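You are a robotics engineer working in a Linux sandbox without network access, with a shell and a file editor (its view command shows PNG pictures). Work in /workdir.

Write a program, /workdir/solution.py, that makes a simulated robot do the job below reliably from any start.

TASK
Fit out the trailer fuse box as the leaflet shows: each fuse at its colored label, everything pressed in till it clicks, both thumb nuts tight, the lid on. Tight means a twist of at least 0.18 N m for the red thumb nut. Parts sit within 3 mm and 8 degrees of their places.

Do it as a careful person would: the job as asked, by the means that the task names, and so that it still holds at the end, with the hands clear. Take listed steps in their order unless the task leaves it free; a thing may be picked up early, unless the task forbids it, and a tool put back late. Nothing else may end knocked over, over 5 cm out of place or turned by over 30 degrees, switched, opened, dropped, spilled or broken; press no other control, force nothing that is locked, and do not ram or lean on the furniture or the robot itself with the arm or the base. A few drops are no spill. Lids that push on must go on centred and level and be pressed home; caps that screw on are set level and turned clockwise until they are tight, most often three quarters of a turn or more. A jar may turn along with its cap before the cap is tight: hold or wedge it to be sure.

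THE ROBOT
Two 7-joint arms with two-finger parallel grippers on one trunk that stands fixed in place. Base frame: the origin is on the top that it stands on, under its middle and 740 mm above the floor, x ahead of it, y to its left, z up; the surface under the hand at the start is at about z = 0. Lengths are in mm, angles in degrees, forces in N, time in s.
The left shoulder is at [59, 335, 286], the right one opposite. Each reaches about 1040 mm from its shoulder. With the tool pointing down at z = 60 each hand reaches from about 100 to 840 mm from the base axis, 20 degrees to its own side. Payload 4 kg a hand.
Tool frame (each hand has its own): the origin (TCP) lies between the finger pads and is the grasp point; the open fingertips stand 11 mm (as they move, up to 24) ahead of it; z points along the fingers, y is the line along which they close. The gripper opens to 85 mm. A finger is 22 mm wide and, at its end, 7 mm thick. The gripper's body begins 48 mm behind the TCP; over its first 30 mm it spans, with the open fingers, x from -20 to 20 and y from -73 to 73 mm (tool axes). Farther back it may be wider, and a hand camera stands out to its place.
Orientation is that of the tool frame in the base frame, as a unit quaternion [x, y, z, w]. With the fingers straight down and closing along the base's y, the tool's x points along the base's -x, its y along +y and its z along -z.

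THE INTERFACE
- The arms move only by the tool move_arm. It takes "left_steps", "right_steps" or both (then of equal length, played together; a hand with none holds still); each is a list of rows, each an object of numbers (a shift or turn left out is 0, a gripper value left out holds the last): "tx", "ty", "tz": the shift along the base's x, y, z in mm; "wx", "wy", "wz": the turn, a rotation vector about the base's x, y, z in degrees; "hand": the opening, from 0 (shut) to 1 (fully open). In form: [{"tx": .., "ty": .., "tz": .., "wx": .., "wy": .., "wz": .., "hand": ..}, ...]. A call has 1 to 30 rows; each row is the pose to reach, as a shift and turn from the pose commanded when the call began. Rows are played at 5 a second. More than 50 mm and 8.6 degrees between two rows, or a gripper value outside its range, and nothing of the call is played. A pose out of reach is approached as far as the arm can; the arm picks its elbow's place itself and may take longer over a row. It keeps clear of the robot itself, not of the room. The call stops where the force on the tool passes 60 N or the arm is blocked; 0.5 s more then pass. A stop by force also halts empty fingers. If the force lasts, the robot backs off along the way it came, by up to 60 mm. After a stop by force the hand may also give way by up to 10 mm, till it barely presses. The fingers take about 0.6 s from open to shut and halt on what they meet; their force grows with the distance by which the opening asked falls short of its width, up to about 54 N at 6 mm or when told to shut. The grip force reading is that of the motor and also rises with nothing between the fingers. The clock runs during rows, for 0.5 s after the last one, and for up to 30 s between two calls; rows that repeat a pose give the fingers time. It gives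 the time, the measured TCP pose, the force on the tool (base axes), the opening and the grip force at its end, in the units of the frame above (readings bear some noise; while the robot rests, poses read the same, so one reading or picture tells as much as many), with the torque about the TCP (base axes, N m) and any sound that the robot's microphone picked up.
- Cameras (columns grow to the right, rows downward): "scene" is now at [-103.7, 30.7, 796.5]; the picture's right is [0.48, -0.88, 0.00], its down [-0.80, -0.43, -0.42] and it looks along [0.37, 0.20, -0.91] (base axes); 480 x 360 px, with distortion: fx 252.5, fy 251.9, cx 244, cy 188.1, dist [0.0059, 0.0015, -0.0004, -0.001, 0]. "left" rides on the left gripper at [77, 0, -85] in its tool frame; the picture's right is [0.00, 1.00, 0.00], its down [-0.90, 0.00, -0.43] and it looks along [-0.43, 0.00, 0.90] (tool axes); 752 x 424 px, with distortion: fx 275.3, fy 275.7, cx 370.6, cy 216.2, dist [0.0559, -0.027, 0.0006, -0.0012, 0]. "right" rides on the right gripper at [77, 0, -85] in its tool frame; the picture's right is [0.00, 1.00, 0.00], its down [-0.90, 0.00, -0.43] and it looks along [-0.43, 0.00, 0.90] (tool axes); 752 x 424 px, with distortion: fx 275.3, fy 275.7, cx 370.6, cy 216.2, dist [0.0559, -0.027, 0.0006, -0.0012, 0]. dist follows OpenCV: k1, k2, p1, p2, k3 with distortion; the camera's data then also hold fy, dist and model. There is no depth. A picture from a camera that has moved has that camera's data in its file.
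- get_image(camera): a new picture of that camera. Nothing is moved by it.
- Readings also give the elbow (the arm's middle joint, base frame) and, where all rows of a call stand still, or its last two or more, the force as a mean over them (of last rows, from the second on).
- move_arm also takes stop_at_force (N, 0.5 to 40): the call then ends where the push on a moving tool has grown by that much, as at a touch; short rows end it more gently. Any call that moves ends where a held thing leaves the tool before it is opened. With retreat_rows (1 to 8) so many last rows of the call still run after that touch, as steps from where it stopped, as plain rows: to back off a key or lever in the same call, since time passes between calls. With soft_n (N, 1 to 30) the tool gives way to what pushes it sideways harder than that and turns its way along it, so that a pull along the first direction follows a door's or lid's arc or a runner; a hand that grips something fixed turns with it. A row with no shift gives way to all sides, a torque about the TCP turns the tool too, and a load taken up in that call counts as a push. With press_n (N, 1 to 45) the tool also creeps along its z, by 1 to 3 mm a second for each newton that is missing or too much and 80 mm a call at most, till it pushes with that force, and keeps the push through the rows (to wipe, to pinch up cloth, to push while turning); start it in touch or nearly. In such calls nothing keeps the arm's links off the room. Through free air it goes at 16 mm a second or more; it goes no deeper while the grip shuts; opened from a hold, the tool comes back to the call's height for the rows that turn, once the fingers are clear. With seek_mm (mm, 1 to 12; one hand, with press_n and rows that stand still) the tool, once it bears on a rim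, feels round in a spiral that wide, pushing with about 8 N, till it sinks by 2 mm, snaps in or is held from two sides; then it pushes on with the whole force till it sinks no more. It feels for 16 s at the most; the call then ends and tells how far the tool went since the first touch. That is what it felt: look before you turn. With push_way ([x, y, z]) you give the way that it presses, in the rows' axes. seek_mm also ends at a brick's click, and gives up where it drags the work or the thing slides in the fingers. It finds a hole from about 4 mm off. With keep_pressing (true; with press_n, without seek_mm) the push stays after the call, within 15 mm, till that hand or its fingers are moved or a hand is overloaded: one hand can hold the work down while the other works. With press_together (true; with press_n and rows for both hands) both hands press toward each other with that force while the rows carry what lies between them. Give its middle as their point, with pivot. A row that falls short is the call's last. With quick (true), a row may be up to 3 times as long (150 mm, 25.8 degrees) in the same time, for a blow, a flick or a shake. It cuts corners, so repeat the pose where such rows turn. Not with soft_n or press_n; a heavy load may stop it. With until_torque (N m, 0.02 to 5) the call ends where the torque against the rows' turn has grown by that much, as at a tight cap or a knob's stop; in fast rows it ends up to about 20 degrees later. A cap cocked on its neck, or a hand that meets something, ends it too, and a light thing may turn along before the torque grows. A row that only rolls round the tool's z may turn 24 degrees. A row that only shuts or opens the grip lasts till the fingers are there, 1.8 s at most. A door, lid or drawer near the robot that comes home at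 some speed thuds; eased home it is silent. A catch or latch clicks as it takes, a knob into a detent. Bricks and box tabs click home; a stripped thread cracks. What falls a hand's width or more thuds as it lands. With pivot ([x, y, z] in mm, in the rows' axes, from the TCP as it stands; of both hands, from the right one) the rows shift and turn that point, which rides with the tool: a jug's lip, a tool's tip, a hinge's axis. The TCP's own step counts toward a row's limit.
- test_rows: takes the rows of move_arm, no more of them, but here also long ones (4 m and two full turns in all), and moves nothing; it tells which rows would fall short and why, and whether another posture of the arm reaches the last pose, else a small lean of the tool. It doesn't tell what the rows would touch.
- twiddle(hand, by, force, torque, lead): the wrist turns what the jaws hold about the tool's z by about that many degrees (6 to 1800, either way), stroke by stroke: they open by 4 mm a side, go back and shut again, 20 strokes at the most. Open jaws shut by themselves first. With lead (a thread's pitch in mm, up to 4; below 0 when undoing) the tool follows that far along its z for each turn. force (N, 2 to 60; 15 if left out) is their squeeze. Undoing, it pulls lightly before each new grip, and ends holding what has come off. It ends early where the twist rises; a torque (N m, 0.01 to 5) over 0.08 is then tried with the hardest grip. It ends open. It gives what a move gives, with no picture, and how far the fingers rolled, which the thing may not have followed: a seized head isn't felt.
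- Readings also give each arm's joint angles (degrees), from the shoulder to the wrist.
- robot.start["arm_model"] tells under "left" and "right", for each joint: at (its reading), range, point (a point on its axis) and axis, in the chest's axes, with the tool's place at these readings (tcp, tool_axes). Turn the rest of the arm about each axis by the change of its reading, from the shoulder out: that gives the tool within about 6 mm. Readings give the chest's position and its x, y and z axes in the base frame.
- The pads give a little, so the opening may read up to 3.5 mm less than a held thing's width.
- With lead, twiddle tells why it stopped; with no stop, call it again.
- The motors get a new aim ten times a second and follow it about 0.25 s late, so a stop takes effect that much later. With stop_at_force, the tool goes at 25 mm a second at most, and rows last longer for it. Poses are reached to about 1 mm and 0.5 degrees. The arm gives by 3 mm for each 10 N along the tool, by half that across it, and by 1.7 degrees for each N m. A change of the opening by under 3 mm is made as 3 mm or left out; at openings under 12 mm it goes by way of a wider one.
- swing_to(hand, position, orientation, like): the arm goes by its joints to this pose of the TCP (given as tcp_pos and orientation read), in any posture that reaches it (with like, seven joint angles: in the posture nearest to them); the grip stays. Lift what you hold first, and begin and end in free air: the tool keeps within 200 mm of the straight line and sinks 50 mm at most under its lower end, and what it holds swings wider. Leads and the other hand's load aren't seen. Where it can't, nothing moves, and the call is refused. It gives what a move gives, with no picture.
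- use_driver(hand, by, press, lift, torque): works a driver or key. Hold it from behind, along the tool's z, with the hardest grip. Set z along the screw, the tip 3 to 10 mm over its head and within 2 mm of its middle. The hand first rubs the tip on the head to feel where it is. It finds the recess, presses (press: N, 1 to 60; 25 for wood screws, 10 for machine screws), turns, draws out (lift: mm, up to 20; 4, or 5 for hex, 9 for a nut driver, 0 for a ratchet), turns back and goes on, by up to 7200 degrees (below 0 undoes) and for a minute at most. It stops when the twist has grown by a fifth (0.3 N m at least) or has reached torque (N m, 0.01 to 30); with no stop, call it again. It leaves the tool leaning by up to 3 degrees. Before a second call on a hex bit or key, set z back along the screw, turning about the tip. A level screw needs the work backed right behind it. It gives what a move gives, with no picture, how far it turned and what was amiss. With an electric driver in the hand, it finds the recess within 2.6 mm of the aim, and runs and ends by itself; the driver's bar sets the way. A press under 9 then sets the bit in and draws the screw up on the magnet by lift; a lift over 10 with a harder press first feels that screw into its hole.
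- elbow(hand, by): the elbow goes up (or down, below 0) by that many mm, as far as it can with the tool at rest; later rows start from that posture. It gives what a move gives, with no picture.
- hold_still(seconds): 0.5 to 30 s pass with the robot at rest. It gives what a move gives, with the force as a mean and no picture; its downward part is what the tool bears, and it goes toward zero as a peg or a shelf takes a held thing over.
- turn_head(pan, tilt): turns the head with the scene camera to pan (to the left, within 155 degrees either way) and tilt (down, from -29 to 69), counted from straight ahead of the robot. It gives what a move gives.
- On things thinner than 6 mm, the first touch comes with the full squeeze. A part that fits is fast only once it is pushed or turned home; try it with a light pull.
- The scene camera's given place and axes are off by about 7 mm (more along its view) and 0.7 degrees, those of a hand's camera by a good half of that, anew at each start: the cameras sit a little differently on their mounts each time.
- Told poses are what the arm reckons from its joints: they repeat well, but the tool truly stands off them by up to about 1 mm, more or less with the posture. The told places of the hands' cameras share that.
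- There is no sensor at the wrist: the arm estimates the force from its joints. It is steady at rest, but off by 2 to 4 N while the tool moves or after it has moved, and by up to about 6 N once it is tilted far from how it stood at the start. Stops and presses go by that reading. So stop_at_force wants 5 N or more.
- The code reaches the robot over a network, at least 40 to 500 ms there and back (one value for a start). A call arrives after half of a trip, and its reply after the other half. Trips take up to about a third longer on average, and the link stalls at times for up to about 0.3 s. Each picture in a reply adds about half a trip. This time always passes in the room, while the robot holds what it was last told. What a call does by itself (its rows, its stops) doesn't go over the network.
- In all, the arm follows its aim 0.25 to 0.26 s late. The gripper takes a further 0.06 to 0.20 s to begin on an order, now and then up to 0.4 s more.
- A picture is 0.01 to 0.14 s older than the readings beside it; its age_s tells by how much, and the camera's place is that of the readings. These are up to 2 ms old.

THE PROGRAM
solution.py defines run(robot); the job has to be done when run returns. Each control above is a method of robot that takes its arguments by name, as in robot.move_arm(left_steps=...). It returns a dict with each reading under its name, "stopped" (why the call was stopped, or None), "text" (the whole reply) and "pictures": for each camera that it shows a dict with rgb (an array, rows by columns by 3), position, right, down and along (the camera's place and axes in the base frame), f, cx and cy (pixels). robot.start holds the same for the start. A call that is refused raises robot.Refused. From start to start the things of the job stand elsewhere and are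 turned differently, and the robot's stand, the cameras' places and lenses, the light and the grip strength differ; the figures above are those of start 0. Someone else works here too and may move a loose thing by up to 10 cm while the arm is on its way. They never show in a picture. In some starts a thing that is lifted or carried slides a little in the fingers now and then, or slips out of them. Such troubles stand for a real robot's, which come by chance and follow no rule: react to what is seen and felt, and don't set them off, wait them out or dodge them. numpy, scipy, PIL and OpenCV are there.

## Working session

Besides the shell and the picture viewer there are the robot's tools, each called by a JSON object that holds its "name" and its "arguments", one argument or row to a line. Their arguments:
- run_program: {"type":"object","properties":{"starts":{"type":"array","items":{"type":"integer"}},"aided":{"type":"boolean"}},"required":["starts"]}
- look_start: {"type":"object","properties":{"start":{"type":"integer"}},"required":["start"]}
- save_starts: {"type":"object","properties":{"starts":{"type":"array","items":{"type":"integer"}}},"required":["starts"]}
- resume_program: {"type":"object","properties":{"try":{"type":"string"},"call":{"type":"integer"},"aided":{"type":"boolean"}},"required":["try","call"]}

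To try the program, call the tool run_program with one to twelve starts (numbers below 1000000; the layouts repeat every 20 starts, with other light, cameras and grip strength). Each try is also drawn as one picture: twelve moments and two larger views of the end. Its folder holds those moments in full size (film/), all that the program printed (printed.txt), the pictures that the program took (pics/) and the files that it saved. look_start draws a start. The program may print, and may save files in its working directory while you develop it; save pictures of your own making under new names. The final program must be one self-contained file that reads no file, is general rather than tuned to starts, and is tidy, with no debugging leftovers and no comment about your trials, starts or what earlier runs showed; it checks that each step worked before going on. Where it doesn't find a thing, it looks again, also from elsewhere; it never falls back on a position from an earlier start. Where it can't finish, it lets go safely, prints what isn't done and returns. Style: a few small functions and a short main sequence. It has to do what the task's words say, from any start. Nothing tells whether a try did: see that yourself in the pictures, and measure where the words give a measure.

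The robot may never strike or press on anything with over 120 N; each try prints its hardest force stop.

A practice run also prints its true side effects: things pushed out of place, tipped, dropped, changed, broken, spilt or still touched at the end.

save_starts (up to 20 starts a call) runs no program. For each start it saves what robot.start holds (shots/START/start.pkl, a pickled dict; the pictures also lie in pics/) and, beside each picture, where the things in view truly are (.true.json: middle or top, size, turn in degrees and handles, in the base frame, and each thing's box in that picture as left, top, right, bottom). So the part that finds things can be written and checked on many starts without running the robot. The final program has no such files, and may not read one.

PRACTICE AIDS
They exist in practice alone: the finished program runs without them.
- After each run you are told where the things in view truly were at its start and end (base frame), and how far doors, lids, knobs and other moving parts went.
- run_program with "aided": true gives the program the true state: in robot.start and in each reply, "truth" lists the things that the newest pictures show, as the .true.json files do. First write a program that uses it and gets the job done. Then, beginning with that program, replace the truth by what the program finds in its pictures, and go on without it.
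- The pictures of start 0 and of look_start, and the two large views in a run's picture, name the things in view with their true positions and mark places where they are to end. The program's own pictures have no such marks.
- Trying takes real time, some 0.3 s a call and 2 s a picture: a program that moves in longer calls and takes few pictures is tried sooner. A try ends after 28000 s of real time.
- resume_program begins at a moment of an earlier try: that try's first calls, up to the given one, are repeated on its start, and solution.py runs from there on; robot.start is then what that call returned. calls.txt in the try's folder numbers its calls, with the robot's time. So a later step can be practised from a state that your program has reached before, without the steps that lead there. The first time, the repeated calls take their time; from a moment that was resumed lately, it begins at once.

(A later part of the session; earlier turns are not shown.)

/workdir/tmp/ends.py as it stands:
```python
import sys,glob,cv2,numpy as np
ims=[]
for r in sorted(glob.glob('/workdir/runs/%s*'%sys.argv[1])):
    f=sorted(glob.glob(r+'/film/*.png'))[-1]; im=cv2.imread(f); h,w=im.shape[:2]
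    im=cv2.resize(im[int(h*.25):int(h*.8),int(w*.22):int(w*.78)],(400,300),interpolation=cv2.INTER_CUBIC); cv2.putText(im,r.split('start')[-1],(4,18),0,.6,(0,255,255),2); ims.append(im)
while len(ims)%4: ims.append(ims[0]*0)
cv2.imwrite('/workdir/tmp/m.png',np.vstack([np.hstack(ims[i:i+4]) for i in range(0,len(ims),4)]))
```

View /workdir/tmp/m.png

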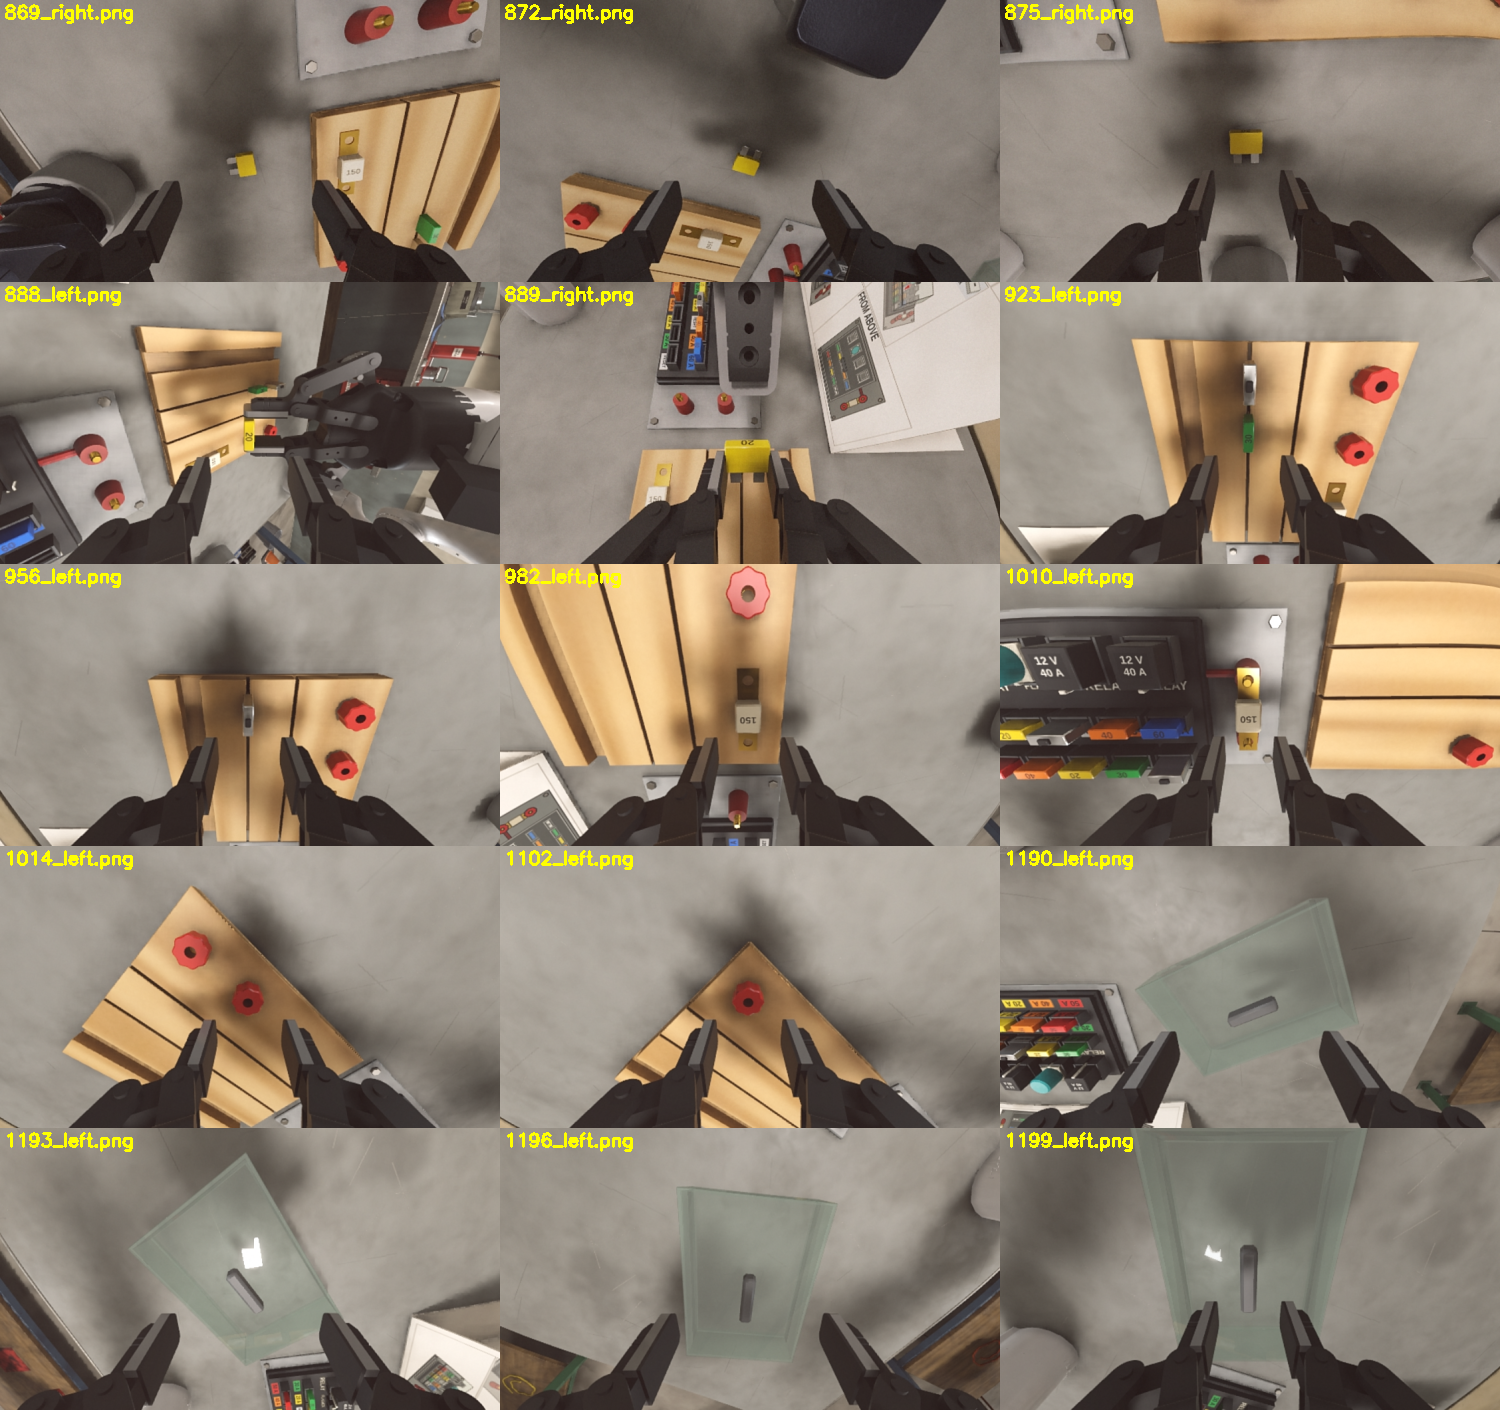

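```bash
cd /workdir; for s in 410 417; do ls runs/065_start$s/pics | grep png | sort -n | tail -9 | tr '\n' ' '; echo; done; cat > tmp/lp2.py <<'E'
import sys,glob,cv2,numpy as np
ims=[]
for s in sys.argv[1:]:
    r='runs/'+s
    fs=[f for f in sorted(glob.glob(r+'/pics/*.png'),key=lambda f:int(f.split('/')[-1].split('_')[0])) if 'scene' not in f]
    for f in (fs[-7],fs[-4]):
        im=cv2.imread(f); cv2.putText(im,s+' '+f.split('/')[-1],(4,18),0,.6,(0,255,255),2); ims.append(im)
cv2.imwrite('/workdir/tmp/m.png',np.vstack([np.hstack(ims[i:i+2]) for i in range(0,len(ims),2)]))
E
python tmp/lp2.py 065_start410 065_start411 065_start417
```

```text
973_right.png 1002_right.png 1030_right.png 1034_right.png 1123_right.png 1214_left.png 1217_left.png 1220_left.png 1223_left.png 
943_left.png 971_left.png 997_left.png 1001_left.png 1088_left.png 1179_left.png 1182_left.png 1185_left.png 1188_left.png 
```

View /workdir/tmp/m.png

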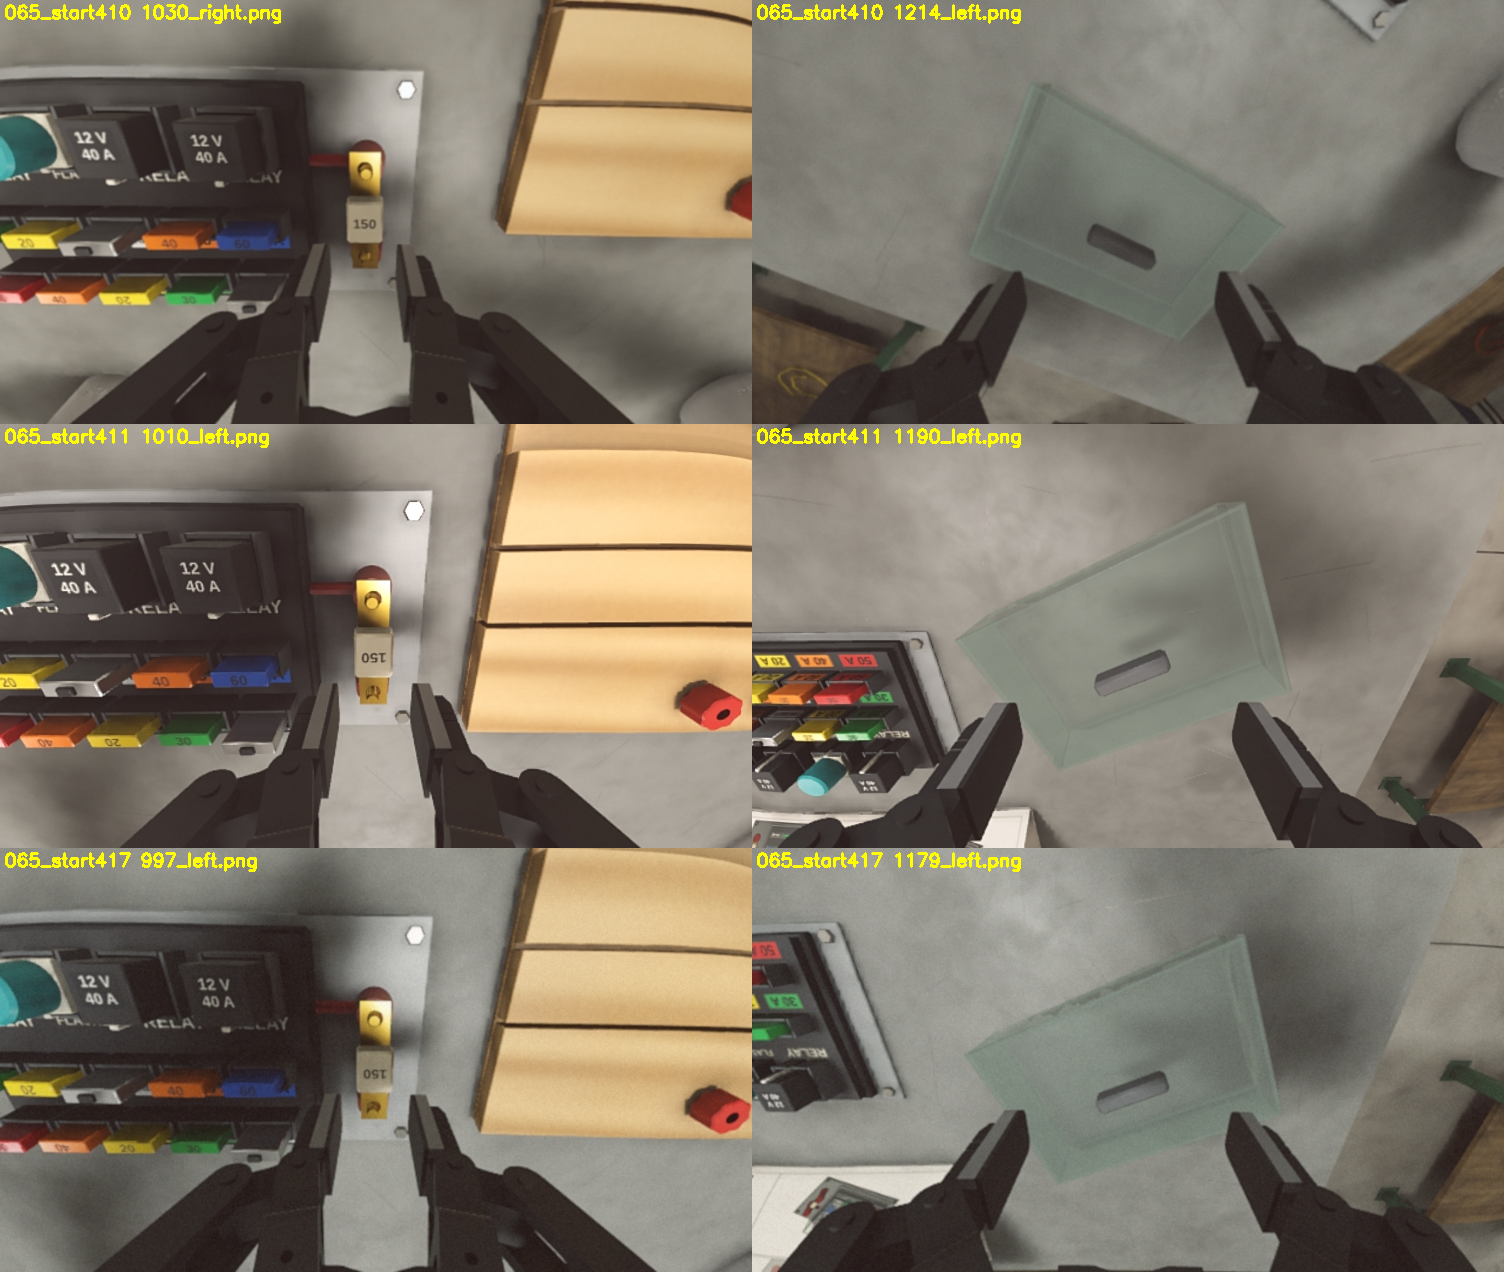

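{"name": "run_program", "arguments": {
  "starts": [400,401,402,403,404,405,406,407,408,409]
}}

```text
start 400: the program ran to its end; ended at 2059 s after 1015 calls; force stops 0; side effects: none; picture: runs/066_start400/film.png
truly, at the start (base frame, mm): main fuse middle [207.0, -10.0, 29.0], turned 0.0 degrees; green blade fuse middle [260.0, -116.0, 27.0], turned -90.0 degrees; yellow blade fuse middle [305.0, -70.0, 27.0], turned -90.0 degrees; circuit breaker middle [305.0, -162.0, 32.0], turned -90.0 degrees; orange blade fuse middle [347.0, 69.0, 5.0], turned 92.0 degrees; blue blade fuse middle [410.0, -9.0, 5.0], turned 178.0 degrees; red blade fuse middle [260.0, -24.0, 27.0], turned -90.0 degrees; orange blade fuse middle [305.0, 22.0, 27.0], turned -90.0 degrees; yellow blade fuse middle [260.0, -70.0, 27.0], turned -90.0 degrees; green blade fuse middle [305.0, -116.0, 27.0], turned -90.0 degrees; circuit breaker middle [260.0, -162.0, 32.0], turned -90.0 degrees; plug-in relay middle [385.0, -240.0, 14.0], turned -127.0 degrees; turn signal flasher middle [423.0, -130.0, 14.0], turned -4.0 degrees; plug-in relay middle [417.0, -69.0, 14.0], turned -15.0 degrees; plug-in relay middle [398.0, 166.0, 14.0], turned -31.0 degrees; red thumb nut middle [207.0, -100.0, 32.0], turned -90.0 degrees
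truly, at the end (base frame, mm): main fuse middle [250.0, 120.0, 36.0], turned -90.0 degrees; green blade fuse middle [244.0, 350.0, 40.0], turned -90.0 degrees; yellow blade fuse middle [203.0, 270.0, 40.0], turned -90.0 degrees; circuit breaker middle [203.0, 190.0, 45.0], turned -90.0 degrees; orange blade fuse middle [203.0, 310.0, 40.0], turned 90.0 degrees; blue blade fuse middle [244.0, 190.0, 40.0], turned 90.0 degrees; red blade fuse middle [203.0, 350.0, 40.0], turned -90.0 degrees; orange blade fuse middle [244.0, 230.0, 40.0], turned -90.0 degrees; yellow blade fuse middle [244.0, 310.0, 40.0], turned -90.0 degrees; green blade fuse middle [203.0, 230.0, 40.0], turned -90.0 degrees; circuit breaker middle [244.0, 270.0, 45.0], turned -90.0 degrees; plug-in relay middle [296.0, 348.0, 43.0], turned -90.0 degrees; turn signal flasher middle [296.0, 296.0, 45.0], turned -89.0 degrees; plug-in relay middle [296.0, 244.0, 44.0], turned -90.0 degrees; plug-in relay middle [296.0, 192.0, 43.0], turned -90.0 degrees; red thumb nut middle [281.0, 120.0, 41.0], turned -108.0 degrees
The fuse box is fitted out.

start 401: the program ran to its end; ended at 2585 s after 1468 calls; force stops 0; side effects: none; picture: runs/066_start401/film.png
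truly, at the start (base frame, mm): main fuse middle [207.0, -10.0, 29.0], turned 0.0 degrees; green blade fuse middle [260.0, -116.0, 27.0], turned -90.0 degrees; yellow blade fuse middle [305.0, -70.0, 27.0], turned -90.0 degrees; circuit breaker middle [305.0, -162.0, 32.0], turned -90.0 degrees; orange blade fuse middle [251.0, 117.0, 9.0], turned 0.0 degrees; blue blade fuse middle [305.0, -24.0, 27.0], turned -90.0 degrees; red blade fuse middle [260.0, -24.0, 27.0], turned -90.0 degrees; orange blade fuse middle [392.0, 140.0, 5.0], turned 152.0 degrees; yellow blade fuse middle [260.0, -70.0, 27.0], turned -90.0 degrees; green blade fuse middle [305.0, -116.0, 27.0], turned -90.0 degrees; circuit breaker middle [260.0, -162.0, 32.0], turned -90.0 degrees; plug-in relay middle [320.0, -239.0, 14.0], turned 127.0 degrees; turn signal flasher middle [151.0, -184.0, 14.0], turned -76.0 degrees; plug-in relay middle [129.0, 74.0, 14.0], turned -33.0 degrees; plug-in relay middle [302.0, 87.0, 18.0], turned 87.0 degrees; red thumb nut middle [207.0, -100.0, 32.0], turned -90.0 degrees
truly, at the end (base frame, mm): main fuse middle [250.0, 121.0, 36.0], turned -90.0 degrees; green blade fuse middle [244.0, 350.0, 40.0], turned -90.0 degrees; yellow blade fuse middle [203.0, 270.0, 40.0], turned -90.0 degrees; circuit breaker middle [203.0, 190.0, 45.0], turned -90.0 degrees; blue blade fuse middle [244.0, 190.0, 40.0], turned -90.0 degrees; red blade fuse middle [203.0, 350.0, 40.0], turned -90.0 degrees; orange blade fuse middle [203.0, 310.0, 40.0], turned 90.0 degrees; yellow blade fuse middle [244.0, 310.0, 40.0], turned -90.0 degrees; green blade fuse middle [203.0, 230.0, 40.0], turned -90.0 degrees; circuit breaker middle [244.0, 270.0, 45.0], turned -90.0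 degrees; plug-in relay middle [296.0, 244.0, 43.0], turned -90.0 degrees; turn signal flasher middle [296.0, 296.0, 45.0], turned -89.0 degrees; plug-in relay middle [295.0, 348.0, 43.0], turned -90.0 degrees; plug-in relay middle [296.0, 192.0, 43.0], turned -90.0 degrees; red thumb nut middle [281.0, 120.0, 41.0], turned -113.0 degrees; red thumb nut middle [219.0, 120.0, 41.0], turned 7.0 degrees
flasher at (47, 26): it doesn't click
relay at (47, -26): it isn't where it should be
The fuse box is fitted out.

start 402: the program ran to its end; ended at 2196 s after 1200 calls; force stops 0; side effects: none; picture: runs/066_start402/film.png
truly, at the start (base frame, mm): main fuse middle [307.0, -10.0, 29.0], turned 0.0 degrees; green blade fuse middle [360.0, -116.0, 27.0], turned -90.0 degrees; yellow blade fuse middle [405.0, -70.0, 27.0], turned -90.0 degrees; circuit breaker middle [405.0, -162.0, 32.0], turned -90.0 degrees; orange blade fuse middle [360.0, 22.0, 27.0], turned -90.0 degrees; blue blade fuse middle [614.0, -24.0, 5.0], turned 122.0 degrees; red blade fuse middle [360.0, -24.0, 27.0], turned -90.0 degrees; orange blade fuse middle [485.0, 188.0, 5.0], turned -98.0 degrees; yellow blade fuse middle [360.0, -70.0, 27.0], turned -90.0 degrees; green blade fuse middle [405.0, -116.0, 27.0], turned -90.0 degrees; circuit breaker middle [360.0, -162.0, 32.0], turned -90.0 degrees; plug-in relay middle [543.0, 3.0, 14.0], turned 127.0 degrees; turn signal flasher middle [251.0, -86.0, 14.0], turned -69.0 degrees; plug-in relay middle [356.0, 97.0, 18.0], turned 88.0 degrees; plug-in relay middle [340.0, -222.0, 14.0], turned -52.0 degrees; red thumb nut middle [307.0, -100.0, 32.0], turned -90.0 degrees
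truly, at the end (base frame, mm): main fuse middle [349.0, 120.0, 36.0], turned 90.0 degrees; green blade fuse middle [344.0, 350.0, 40.0], turned 90.0 degrees; yellow blade fuse middle [303.0, 270.0, 40.0], turned 90.0 degrees; circuit breaker middle [303.0, 190.0, 45.0], turned -90.0 degrees; orange blade fuse middle [344.0, 230.0, 40.0], turned -90.0 degrees; blue blade fuse middle [344.0, 190.0, 40.0], turned 90.0 degrees; red blade fuse middle [303.0, 350.0, 40.0], turned 90.0 degrees; orange blade fuse middle [303.0, 310.0, 40.0], turned 90.0 degrees; yellow blade fuse middle [344.0, 310.0, 40.0], turned -90.0 degrees; green blade fuse middle [303.0, 230.0, 40.0], turned 90.0 degrees; circuit breaker middle [344.0, 270.0, 45.0], turned -90.0 degrees; plug-in relay middle [396.0, 244.0, 43.0], turned -90.0 degrees; turn signal flasher middle [396.0, 296.0, 45.0], turned -89.0 degrees; plug-in relay middle [396.0, 348.0, 43.0], turned -90.0 degrees; plug-in relay middle [396.0, 192.0, 43.0], turned -90.0 degrees; red thumb nut middle [319.0, 120.0, 41.0], turned -176.0 degrees
thumb nut at (31, -150): stopped in row 5 (left hand): the held thing left the tool; the commanded pose is now the measured one
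The fuse box is fitted out.

start 403: the program ran to its end; ended at 2207 s after 1051 calls; force stops 0; side effects: none; picture: runs/066_start403/film.png
truly, at the start (base frame, mm): main fuse middle [307.0, -10.0, 29.0], turned 0.0 degrees; green blade fuse middle [360.0, -116.0, 27.0], turned -90.0 degrees; yellow blade fuse middle [405.0, -70.0, 27.0], turned -90.0 degrees; circuit breaker middle [405.0, -162.0, 32.0], turned -90.0 degrees; orange blade fuse middle [389.0, 77.0, 7.0], turned 43.0 degrees; blue blade fuse middle [461.0, -46.0, 20.0], turned 90.0 degrees; red blade fuse middle [360.0, -24.0, 27.0], turned -90.0 degrees; orange blade fuse middle [487.0, 141.0, 5.0], turned 67.0 degrees; yellow blade fuse middle [360.0, -70.0, 27.0], turned -90.0 degrees; green blade fuse middle [640.0, -44.0, 5.0], turned 15.0 degrees; circuit breaker middle [360.0, -162.0, 32.0], turned -90.0 degrees; plug-in relay middle [254.0, -67.0, 14.0], turned 66.0 degrees; turn signal flasher middle [214.0, 47.0, 14.0], turned 115.0 degrees; plug-in relay middle [397.0, -243.0, 14.0], turned -29.0 degrees; plug-in relay middle [303.0, 89.0, 18.0], turned -93.0 degrees; red thumb nut middle [307.0, -100.0, 32.0], turned -90.0 degrees
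truly, at the end (base frame, mm): main fuse middle [350.0, 121.0, 36.0], turned 90.0 degrees; green blade fuse middle [344.0, 350.0, 40.0], turned 90.0 degrees; yellow blade fuse middle [303.0, 270.0, 41.0], turned -90.0 degrees; circuit breaker middle [303.0, 190.0, 45.0], turned -90.0 degrees; orange blade fuse middle [303.0, 310.0, 40.0], turned 90.0 degrees; yellow blade fuse middle [344.0, 310.0, 40.0], turned -90.0 degrees; green blade fuse middle [303.0, 230.0, 40.0], turned 90.0 degrees; circuit breaker middle [344.0, 270.0, 45.0], turned -90.0 degrees; plug-in relay middle [396.0, 244.0, 43.0], turned -90.0 degrees; turn signal flasher middle [396.0, 296.0, 45.0], turned -91.0 degrees; plug-in relay middle [396.0, 192.0, 43.0], turned -90.0 degrees; plug-in relay middle [396.0, 348.0, 43.0], turned -90.0 degrees; red thumb nut middle [381.0, 120.0, 41.0], turned -113.0 degrees; red thumb nut middle [319.0, 120.0, 41.0], turned -119.0 degrees; fuse box lid middle [350.0, 270.0, 53.0], turned 90.0 degrees
The fuse box is fitted out.

start 404: the program ran to its end; ended at 1972 s after 983 calls; force stops 0; side effects: none; picture: runs/066_start404/film.png
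truly, at the start (base frame, mm): main fuse middle [206.0, -21.0, 29.0], turned -2.0 degrees; green blade fuse middle [255.0, -129.0, 27.0], turned -92.0 degrees; yellow blade fuse middle [301.0, -85.0, 27.0], turned -92.0 degrees; circuit breaker middle [298.0, -177.0, 32.0], turned -92.0 degrees; orange blade fuse middle [260.0, 9.0, 27.0], turned -92.0 degrees; blue blade fuse middle [303.0, -39.0, 27.0], turned -92.0 degrees; red blade fuse middle [258.0, -37.0, 27.0], turned -92.0 degrees; orange blade fuse middle [250.0, 87.0, 9.0], turned -58.0 degrees; yellow blade fuse middle [256.0, -83.0, 27.0], turned -92.0 degrees; green blade fuse middle [299.0, -131.0, 27.0], turned -92.0 degrees; circuit breaker middle [253.0, -175.0, 32.0], turned -92.0 degrees; plug-in relay middle [437.0, -171.0, 14.0], turned 174.0 degrees; turn signal flasher middle [338.0, 69.0, 14.0], turned 180.0 degrees; plug-in relay middle [118.0, 51.0, 14.0], turned 119.0 degrees; plug-in relay middle [126.0, 101.0, 14.0], turned 75.0 degrees; red thumb nut middle [202.0, -111.0, 32.0], turned -92.0 degrees
truly, at the end (base frame, mm): main fuse middle [249.0, 121.0, 36.0], turned -90.0 degrees; green blade fuse middle [244.0, 350.0, 40.0], turned -90.0 degrees; yellow blade fuse middle [203.0, 270.0, 40.0], turned -90.0 degrees; circuit breaker middle [203.0, 190.0, 45.0], turned -90.0 degrees; orange blade fuse middle [244.0, 230.0, 40.0], turned -90.0 degrees; blue blade fuse middle [244.0, 190.0, 40.0], turned -90.0 degrees; red blade fuse middle [203.0, 350.0, 40.0], turned -90.0 degrees; orange blade fuse middle [203.0, 310.0, 40.0], turned 90.0 degrees; yellow blade fuse middle [244.0, 310.0, 40.0], turned -90.0 degrees; green blade fuse middle [203.0, 230.0, 40.0], turned -90.0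 degrees; circuit breaker middle [244.0, 270.0, 45.0], turned -90.0 degrees; plug-in relay middle [296.0, 193.0, 43.0], turned -90.0 degrees; turn signal flasher middle [296.0, 296.0, 45.0], turned -91.0 degrees; plug-in relay middle [296.0, 244.0, 43.0], turned -90.0 degrees; plug-in relay middle [295.0, 349.0, 43.0], turned -90.0 degrees; red thumb nut middle [281.0, 120.0, 41.0], turned -72.0 degrees
relay at (47, -78): it isn't where it should be
The fuse box is fitted out.

start 405: the program ran to its end; ended at 2083 s after 1030 calls; force stops 0; side effects: none; picture: runs/066_start405/film.png
truly, at the start (base frame, mm): main fuse middle [307.0, -60.0, 29.0], turned 0.0 degrees; green blade fuse middle [360.0, -166.0, 27.0], turned -90.0 degrees; yellow blade fuse middle [405.0, -120.0, 27.0], turned -90.0 degrees; circuit breaker middle [405.0, -212.0, 32.0], turned -90.0 degrees; orange blade fuse middle [364.0, 92.0, 12.0], turned -74.0 degrees; blue blade fuse middle [463.0, -27.0, 21.0], turned 97.0 degrees; red blade fuse middle [360.0, -74.0, 27.0], turned -90.0 degrees; orange blade fuse middle [434.0, 45.0, 9.0], turned -163.0 degrees; yellow blade fuse middle [360.0, -120.0, 27.0], turned -90.0 degrees; green blade fuse middle [610.0, -138.0, 5.0], turned 154.0 degrees; circuit breaker middle [360.0, -212.0, 32.0], turned -90.0 degrees; plug-in relay middle [443.0, -276.0, 14.0], turned 22.0 degrees; turn signal flasher middle [237.0, -155.0, 14.0], turned 62.0 degrees; plug-in relay middle [467.0, 215.0, 14.0], turned -61.0 degrees; plug-in relay middle [444.0, 126.0, 17.0], turned 0.0 degrees; red thumb nut middle [307.0, -150.0, 32.0], turned -90.0 degrees
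truly, at the end (base frame, mm): main fuse middle [351.0, 70.0, 36.0], turned 90.0 degrees; blue blade fuse middle [344.0, 140.0, 40.0], turned 90.0 degrees; red blade fuse middle [303.0, 300.0, 40.0], turned -90.0 degrees; orange blade fuse middle [344.0, 180.0, 40.0], turned 90.0 degrees; green blade fuse middle [303.0, 180.0, 40.0], turned 90.0 degrees; circuit breaker middle [344.0, 220.0, 45.0], turned -90.0 degrees; plug-in relay middle [396.0, 142.0, 43.0], turned -90.0 degrees; turn signal flasher middle [396.0, 246.0, 45.0], turned -90.0 degrees; plug-in relay middle [396.0, 194.0, 43.0], turned -90.0 degrees; plug-in relay middle [396.0, 298.0, 43.0], turned -90.0 degrees; red thumb nut middle [381.0, 70.0, 41.0], turned -113.0 degrees; red thumb nut middle [319.0, 70.0, 41.0], turned -121.0 degrees; fuse box lid middle [350.0, 220.0, 53.0], turned -90.0 degrees
The fuse box is fitted out.

start 406: the program ran to its end; ended at 2333 s after 1258 calls; force stops 0; side effects: none; picture: runs/066_start406/film.png
truly, at the start (base frame, mm): main fuse middle [307.0, -10.0, 29.0], turned 0.0 degrees; green blade fuse middle [360.0, -116.0, 27.0], turned -90.0 degrees; yellow blade fuse middle [405.0, -70.0, 27.0], turned -90.0 degrees; circuit breaker middle [405.0, -162.0, 32.0], turned -90.0 degrees; orange blade fuse middle [367.0, 70.0, 5.0], turned -2.0 degrees; blue blade fuse middle [582.0, 21.0, 5.0], turned -52.0 degrees; red blade fuse middle [360.0, -24.0, 27.0], turned -90.0 degrees; orange blade fuse middle [489.0, 82.0, 5.0], turned -26.0 degrees; yellow blade fuse middle [360.0, -70.0, 27.0], turned -90.0 degrees; green blade fuse middle [405.0, -116.0, 27.0], turned -90.0 degrees; circuit breaker middle [360.0, -162.0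, 32.0], turned -90.0 degrees; plug-in relay middle [240.0, 71.0, 14.0], turned 56.0 degrees; turn signal flasher middle [549.0, -62.0, 14.0], turned 145.0 degrees; plug-in relay middle [469.0, 265.0, 14.0], turned -177.0 degrees; plug-in relay middle [382.0, -242.0, 14.0], turned 89.0 degrees; red thumb nut middle [307.0, -100.0, 32.0], turned -90.0 degrees
truly, at the end (base frame, mm): main fuse middle [349.0, 121.0, 36.0], turned -90.0 degrees; green blade fuse middle [344.0, 350.0, 40.0], turned -90.0 degrees; yellow blade fuse middle [303.0, 270.0, 40.0], turned -90.0 degrees; circuit breaker middle [303.0, 190.0, 45.0], turned -90.0 degrees; orange blade fuse middle [303.0, 310.0, 40.0], turned -90.0 degrees; blue blade fuse middle [344.0, 190.0, 40.0], turned 90.0 degrees; red blade fuse middle [303.0, 351.0, 40.0], turned 90.0 degrees; orange blade fuse middle [344.0, 230.0, 40.0], turned 90.0 degrees; yellow blade fuse middle [344.0, 311.0, 40.0], turned 90.0 degrees; green blade fuse middle [303.0, 230.0, 40.0], turned -90.0 degrees; circuit breaker middle [344.0, 270.0, 45.0], turned -90.0 degrees; plug-in relay middle [396.0, 348.0, 43.0], turned -90.0 degrees; turn signal flasher middle [396.0, 296.0, 45.0], turned -89.0 degrees; plug-in relay middle [396.0, 244.0, 42.0], turned -90.0 degrees; plug-in relay middle [396.0, 192.0, 43.0], turned -90.0 degrees; red thumb nut middle [381.0, 120.0, 41.0], turned -117.0 degrees
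relay at (47, -26): it doesn't click
The fuse box is fitted out.

start 407: the program ran to its end; ended at 2260 s after 1027 calls; force stops 0; side effects: none; picture: runs/066_start407/film.png
truly, at the start (base frame, mm): main fuse middle [307.0, -10.0, 29.0], turned 0.0 degrees; green blade fuse middle [360.0, -116.0, 27.0], turned -90.0 degrees; yellow blade fuse middle [405.0, -70.0, 27.0], turned -90.0 degrees; circuit breaker middle [405.0, -162.0, 32.0], turned -90.0 degrees; orange blade fuse middle [392.0, 79.0, 7.0], turned -93.0 degrees; blue blade fuse middle [405.0, -24.0, 27.0], turned -90.0 degrees; red blade fuse middle [360.0, -24.0, 27.0], turned -90.0 degrees; orange blade fuse middle [488.0, 80.0, 5.0], turned -107.0 degrees; yellow blade fuse middle [360.0, -70.0, 27.0], turned -90.0 degrees; green blade fuse middle [405.0, -116.0, 27.0], turned -90.0 degrees; circuit breaker middle [360.0, -162.0, 32.0], turned -90.0 degrees; plug-in relay middle [311.0, -216.0, 14.0], turned 13.0 degrees; turn signal flasher middle [541.0, -92.0, 14.0], turned -12.0 degrees; plug-in relay middle [351.0, 140.0, 18.0], turned -51.0 degrees; plug-in relay middle [247.0, -82.0, 14.0], turned 6.0 degrees; red thumb nut middle [307.0, -100.0, 32.0], turned -90.0 degrees
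truly, at the end (base frame, mm): main fuse middle [350.0, 121.0, 36.0], turned -90.0 degrees; green blade fuse middle [344.0, 350.0, 40.0], turned -90.0 degrees; circuit breaker middle [303.0, 190.0, 45.0], turned -90.0 degrees; red blade fuse middle [303.0, 351.0, 40.0], turned 90.0 degrees; orange blade fuse middle [344.0, 230.0, 40.0], turned 90.0 degrees; yellow blade fuse middle [344.0, 311.0, 40.0], turned 90.0 degrees; circuit breaker middle [344.0, 270.0, 45.0], turned -90.0 degrees; plug-in relay middle [395.0, 349.0, 43.0], turned -90.0 degrees; turn signal flasher middle [396.0, 296.0, 45.0], turned -90.0 degrees; plug-in relay middle [396.0, 192.0, 43.0], turned -90.0 degrees; plug-in relay middle [396.0, 244.0, 43.0], turned -90.0 degrees; red thumb nut middle [381.0, 120.0, 41.0], turned -117.0 degrees; red thumb nut middle [319.0, 120.0, 41.0], turned -115.0 degrees; fuse box lid middle [350.0, 270.0, 53.0], turned -90.0 degrees
relay at (47, -78): it isn't where it should be
The fuse box is fitted out.

start 408: the program ran to its end; ended at 2577 s after 1084 calls; force stops 0; side effects: none; picture: runs/066_start408/film.png
truly, at the start (base frame, mm): main fuse middle [212.0, -395.0, 29.0], turned 17.0 degrees; green blade fuse middle [293.0, -480.0, 27.0], turned -73.0 degrees; yellow blade fuse middle [370.0, -393.0, 19.0], turned -73.0 degrees; circuit breaker middle [350.0, -511.0, 32.0], turned -73.0 degrees; orange blade fuse middle [341.0, -235.0, 5.0], turned 88.0 degrees; blue blade fuse middle [523.0, -358.0, 5.0], turned 132.0 degrees; red blade fuse middle [267.0, -392.0, 27.0], turned -73.0 degrees; orange blade fuse middle [500.0, -225.0, 5.0], turned 64.0 degrees; yellow blade fuse middle [280.0, -436.0, 27.0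], turned -73.0 degrees; green blade fuse middle [337.0, -467.0, 27.0], turned -73.0 degrees; circuit breaker middle [307.0, -524.0, 32.0], turned -73.0 degrees; plug-in relay middle [448.0, -448.0, 14.0], turned -148.0 degrees; turn signal flasher middle [422.0, -571.0, 15.0], turned -117.0 degrees; plug-in relay middle [468.0, -217.0, 14.0], turned -34.0 degrees; plug-in relay middle [452.0, -82.0, 14.0], turned -153.0 degrees; red thumb nut middle [238.0, -481.0, 32.0], turned -73.0 degrees
truly, at the end (base frame, mm): main fuse middle [350.0, -179.0, 36.0], turned 90.0 degrees; green blade fuse middle [344.0, 50.0, 40.0], turned 90.0 degrees; yellow blade fuse middle [303.0, -30.0, 40.0], turned 90.0 degrees; circuit breaker middle [303.0, -110.0, 45.0], turned 90.0 degrees; orange blade fuse middle [303.0, 10.0, 40.0], turned 90.0 degrees; blue blade fuse middle [344.0, -110.0, 40.0], turned 90.0 degrees; red blade fuse middle [303.0, 50.0, 40.0], turned -90.0 degrees; orange blade fuse middle [344.0, -70.0, 40.0], turned 90.0 degrees; yellow blade fuse middle [344.0, 10.0, 40.0], turned 90.0 degrees; green blade fuse middle [303.0, -69.0, 41.0], turned 90.0 degrees; circuit breaker middle [344.0, -30.0, 45.0], turned 90.0 degrees; plug-in relay middle [396.0, 48.0, 44.0], turned -90.0 degrees; turn signal flasher middle [396.0, -4.0, 45.0], turned -89.0 degrees; plug-in relay middle [396.0, -56.0, 43.0], turned -90.0 degrees; plug-in relay middle [396.0, -108.0, 43.0], turned -90.0 degrees; red thumb nut middle [319.0, -180.0, 41.0], turned -89.0 degrees
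The fuse box is fitted out.

start 409: the program ran to its end; ended at 2642 s after 1348 calls; force stops 0; side effects: none; picture: runs/066_start409/film.png
truly, at the start (base frame, mm): main fuse middle [307.0, -410.0, 29.0], turned 0.0 degrees; green blade fuse middle [360.0, -516.0, 27.0], turned -90.0 degrees; yellow blade fuse middle [405.0, -470.0, 27.0], turned -90.0 degrees; circuit breaker middle [405.0, -562.0, 32.0], turned -90.0 degrees; orange blade fuse middle [360.0, -378.0, 27.0], turned -90.0 degrees; blue blade fuse middle [538.0, -392.0, 5.0], turned 174.0 degrees; red blade fuse middle [360.0, -424.0, 27.0], turned -90.0 degrees; orange blade fuse middle [410.0, -328.0, 6.0], turned -144.0 degrees; yellow blade fuse middle [360.0, -470.0, 27.0], turned -90.0 degrees; green blade fuse middle [459.0, -492.0, 19.0], turned 90.0 degrees; circuit breaker middle [360.0, -562.0, 32.0], turned -90.0 degrees; plug-in relay middle [246.0, -598.0, 14.0], turned 146.0 degrees; turn signal flasher middle [212.0, -432.0, 14.0], turned 7.0 degrees; plug-in relay middle [230.0, -156.0, 14.0], turned -109.0 degrees; plug-in relay middle [318.0, -658.0, 14.0], turned -139.0 degrees; red thumb nut middle [307.0, -500.0, 32.0], turned -90.0 degrees
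truly, at the end (base frame, mm): main fuse middle [349.0, -280.0, 36.0], turned -90.0 degrees; green blade fuse middle [344.0, -50.0, 40.0], turned 90.0 degrees; yellow blade fuse middle [303.0, -130.0, 40.0], turned 90.0 degrees; circuit breaker middle [303.0, -210.0, 45.0], turned 90.0 degrees; orange blade fuse middle [344.0, -170.0, 40.0], turned -90.0 degrees; blue blade fuse middle [344.0, -210.0, 40.0], turned 90.0 degrees; red blade fuse middle [303.0, -50.0, 41.0], turned -90.0 degrees; orange blade fuse middle [303.0, -90.0, 40.0], turned 90.0 degrees; yellow blade fuse middle [344.0, -90.0, 40.0], turned 90.0 degrees; green blade fuse middle [303.0, -170.0, 40.0], turned -90.0 degrees; circuit breaker middle [344.0, -130.0, 45.0], turned 90.0 degrees; plug-in relay middle [396.0, -208.0, 43.0], turned -90.0 degrees; turn signal flasher middle [396.0, -104.0, 45.0], turned -89.0 degrees; plug-in relay middle [396.0, -156.0, 43.0], turned -90.0 degrees; plug-in relay middle [396.0, -52.0, 43.0], turned -90.0 degrees; red thumb nut middle [381.0, -280.0, 41.0], turned -68.0 degrees
flasher at (47, 26): it doesn't click
The fuse box is fitted out.
```

```bash
cd /workdir; python tmp/ends.py 066; cp tmp/m.png tmp/m_ends.png; cat > tmp/lp3.py <<'E'
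import sys,glob,cv2,numpy as np
ims=[]
for r in sorted(glob.glob('runs/%s*'%sys.argv[1])):
    fs=[f for f in sorted(glob.glob(r+'/pics/*.png'),key=lambda f:int(f.split('/')[-1].split('_')[0])) if 'scene' not in f]
    # the picture after the main fuse is set: last one with brass + many colours
    best=None
    for f in fs[-22:]:
        im=cv2.imread(f); h=cv2.cvtColor(im,cv2.COLOR_BGR2HSV)
        blue=((h[...,0]>100)&(h[...,0]<125)&(h[...,1]>120)&(h[...,2]>60)).sum()
        green=((h[...,0]>50)&(h[...,0]<80)&(h[...,1]>110)&(h[...,2]>60)).sum()
        s=min(blue,green)
        if best is None or s>best[0]: best=(s,f,im)
    im=cv2.resize(best[2],(600,338),interpolation=cv2.INTER_AREA); cv2.putText(im,r[-3:]+' '+best[1].split('/')[-1],(4,18),0,.6,(0,255,255),2); ims.append(im)
while len(ims)%3: ims.append(ims[0]*0)
cv2.imwrite('/workdir/tmp/m2.png',np.vstack([np.hstack(ims[i:i+3]) for i in range(0,len(ims),3)]))
E
python tmp/lp3.py 066
```

```text
(no output)
```

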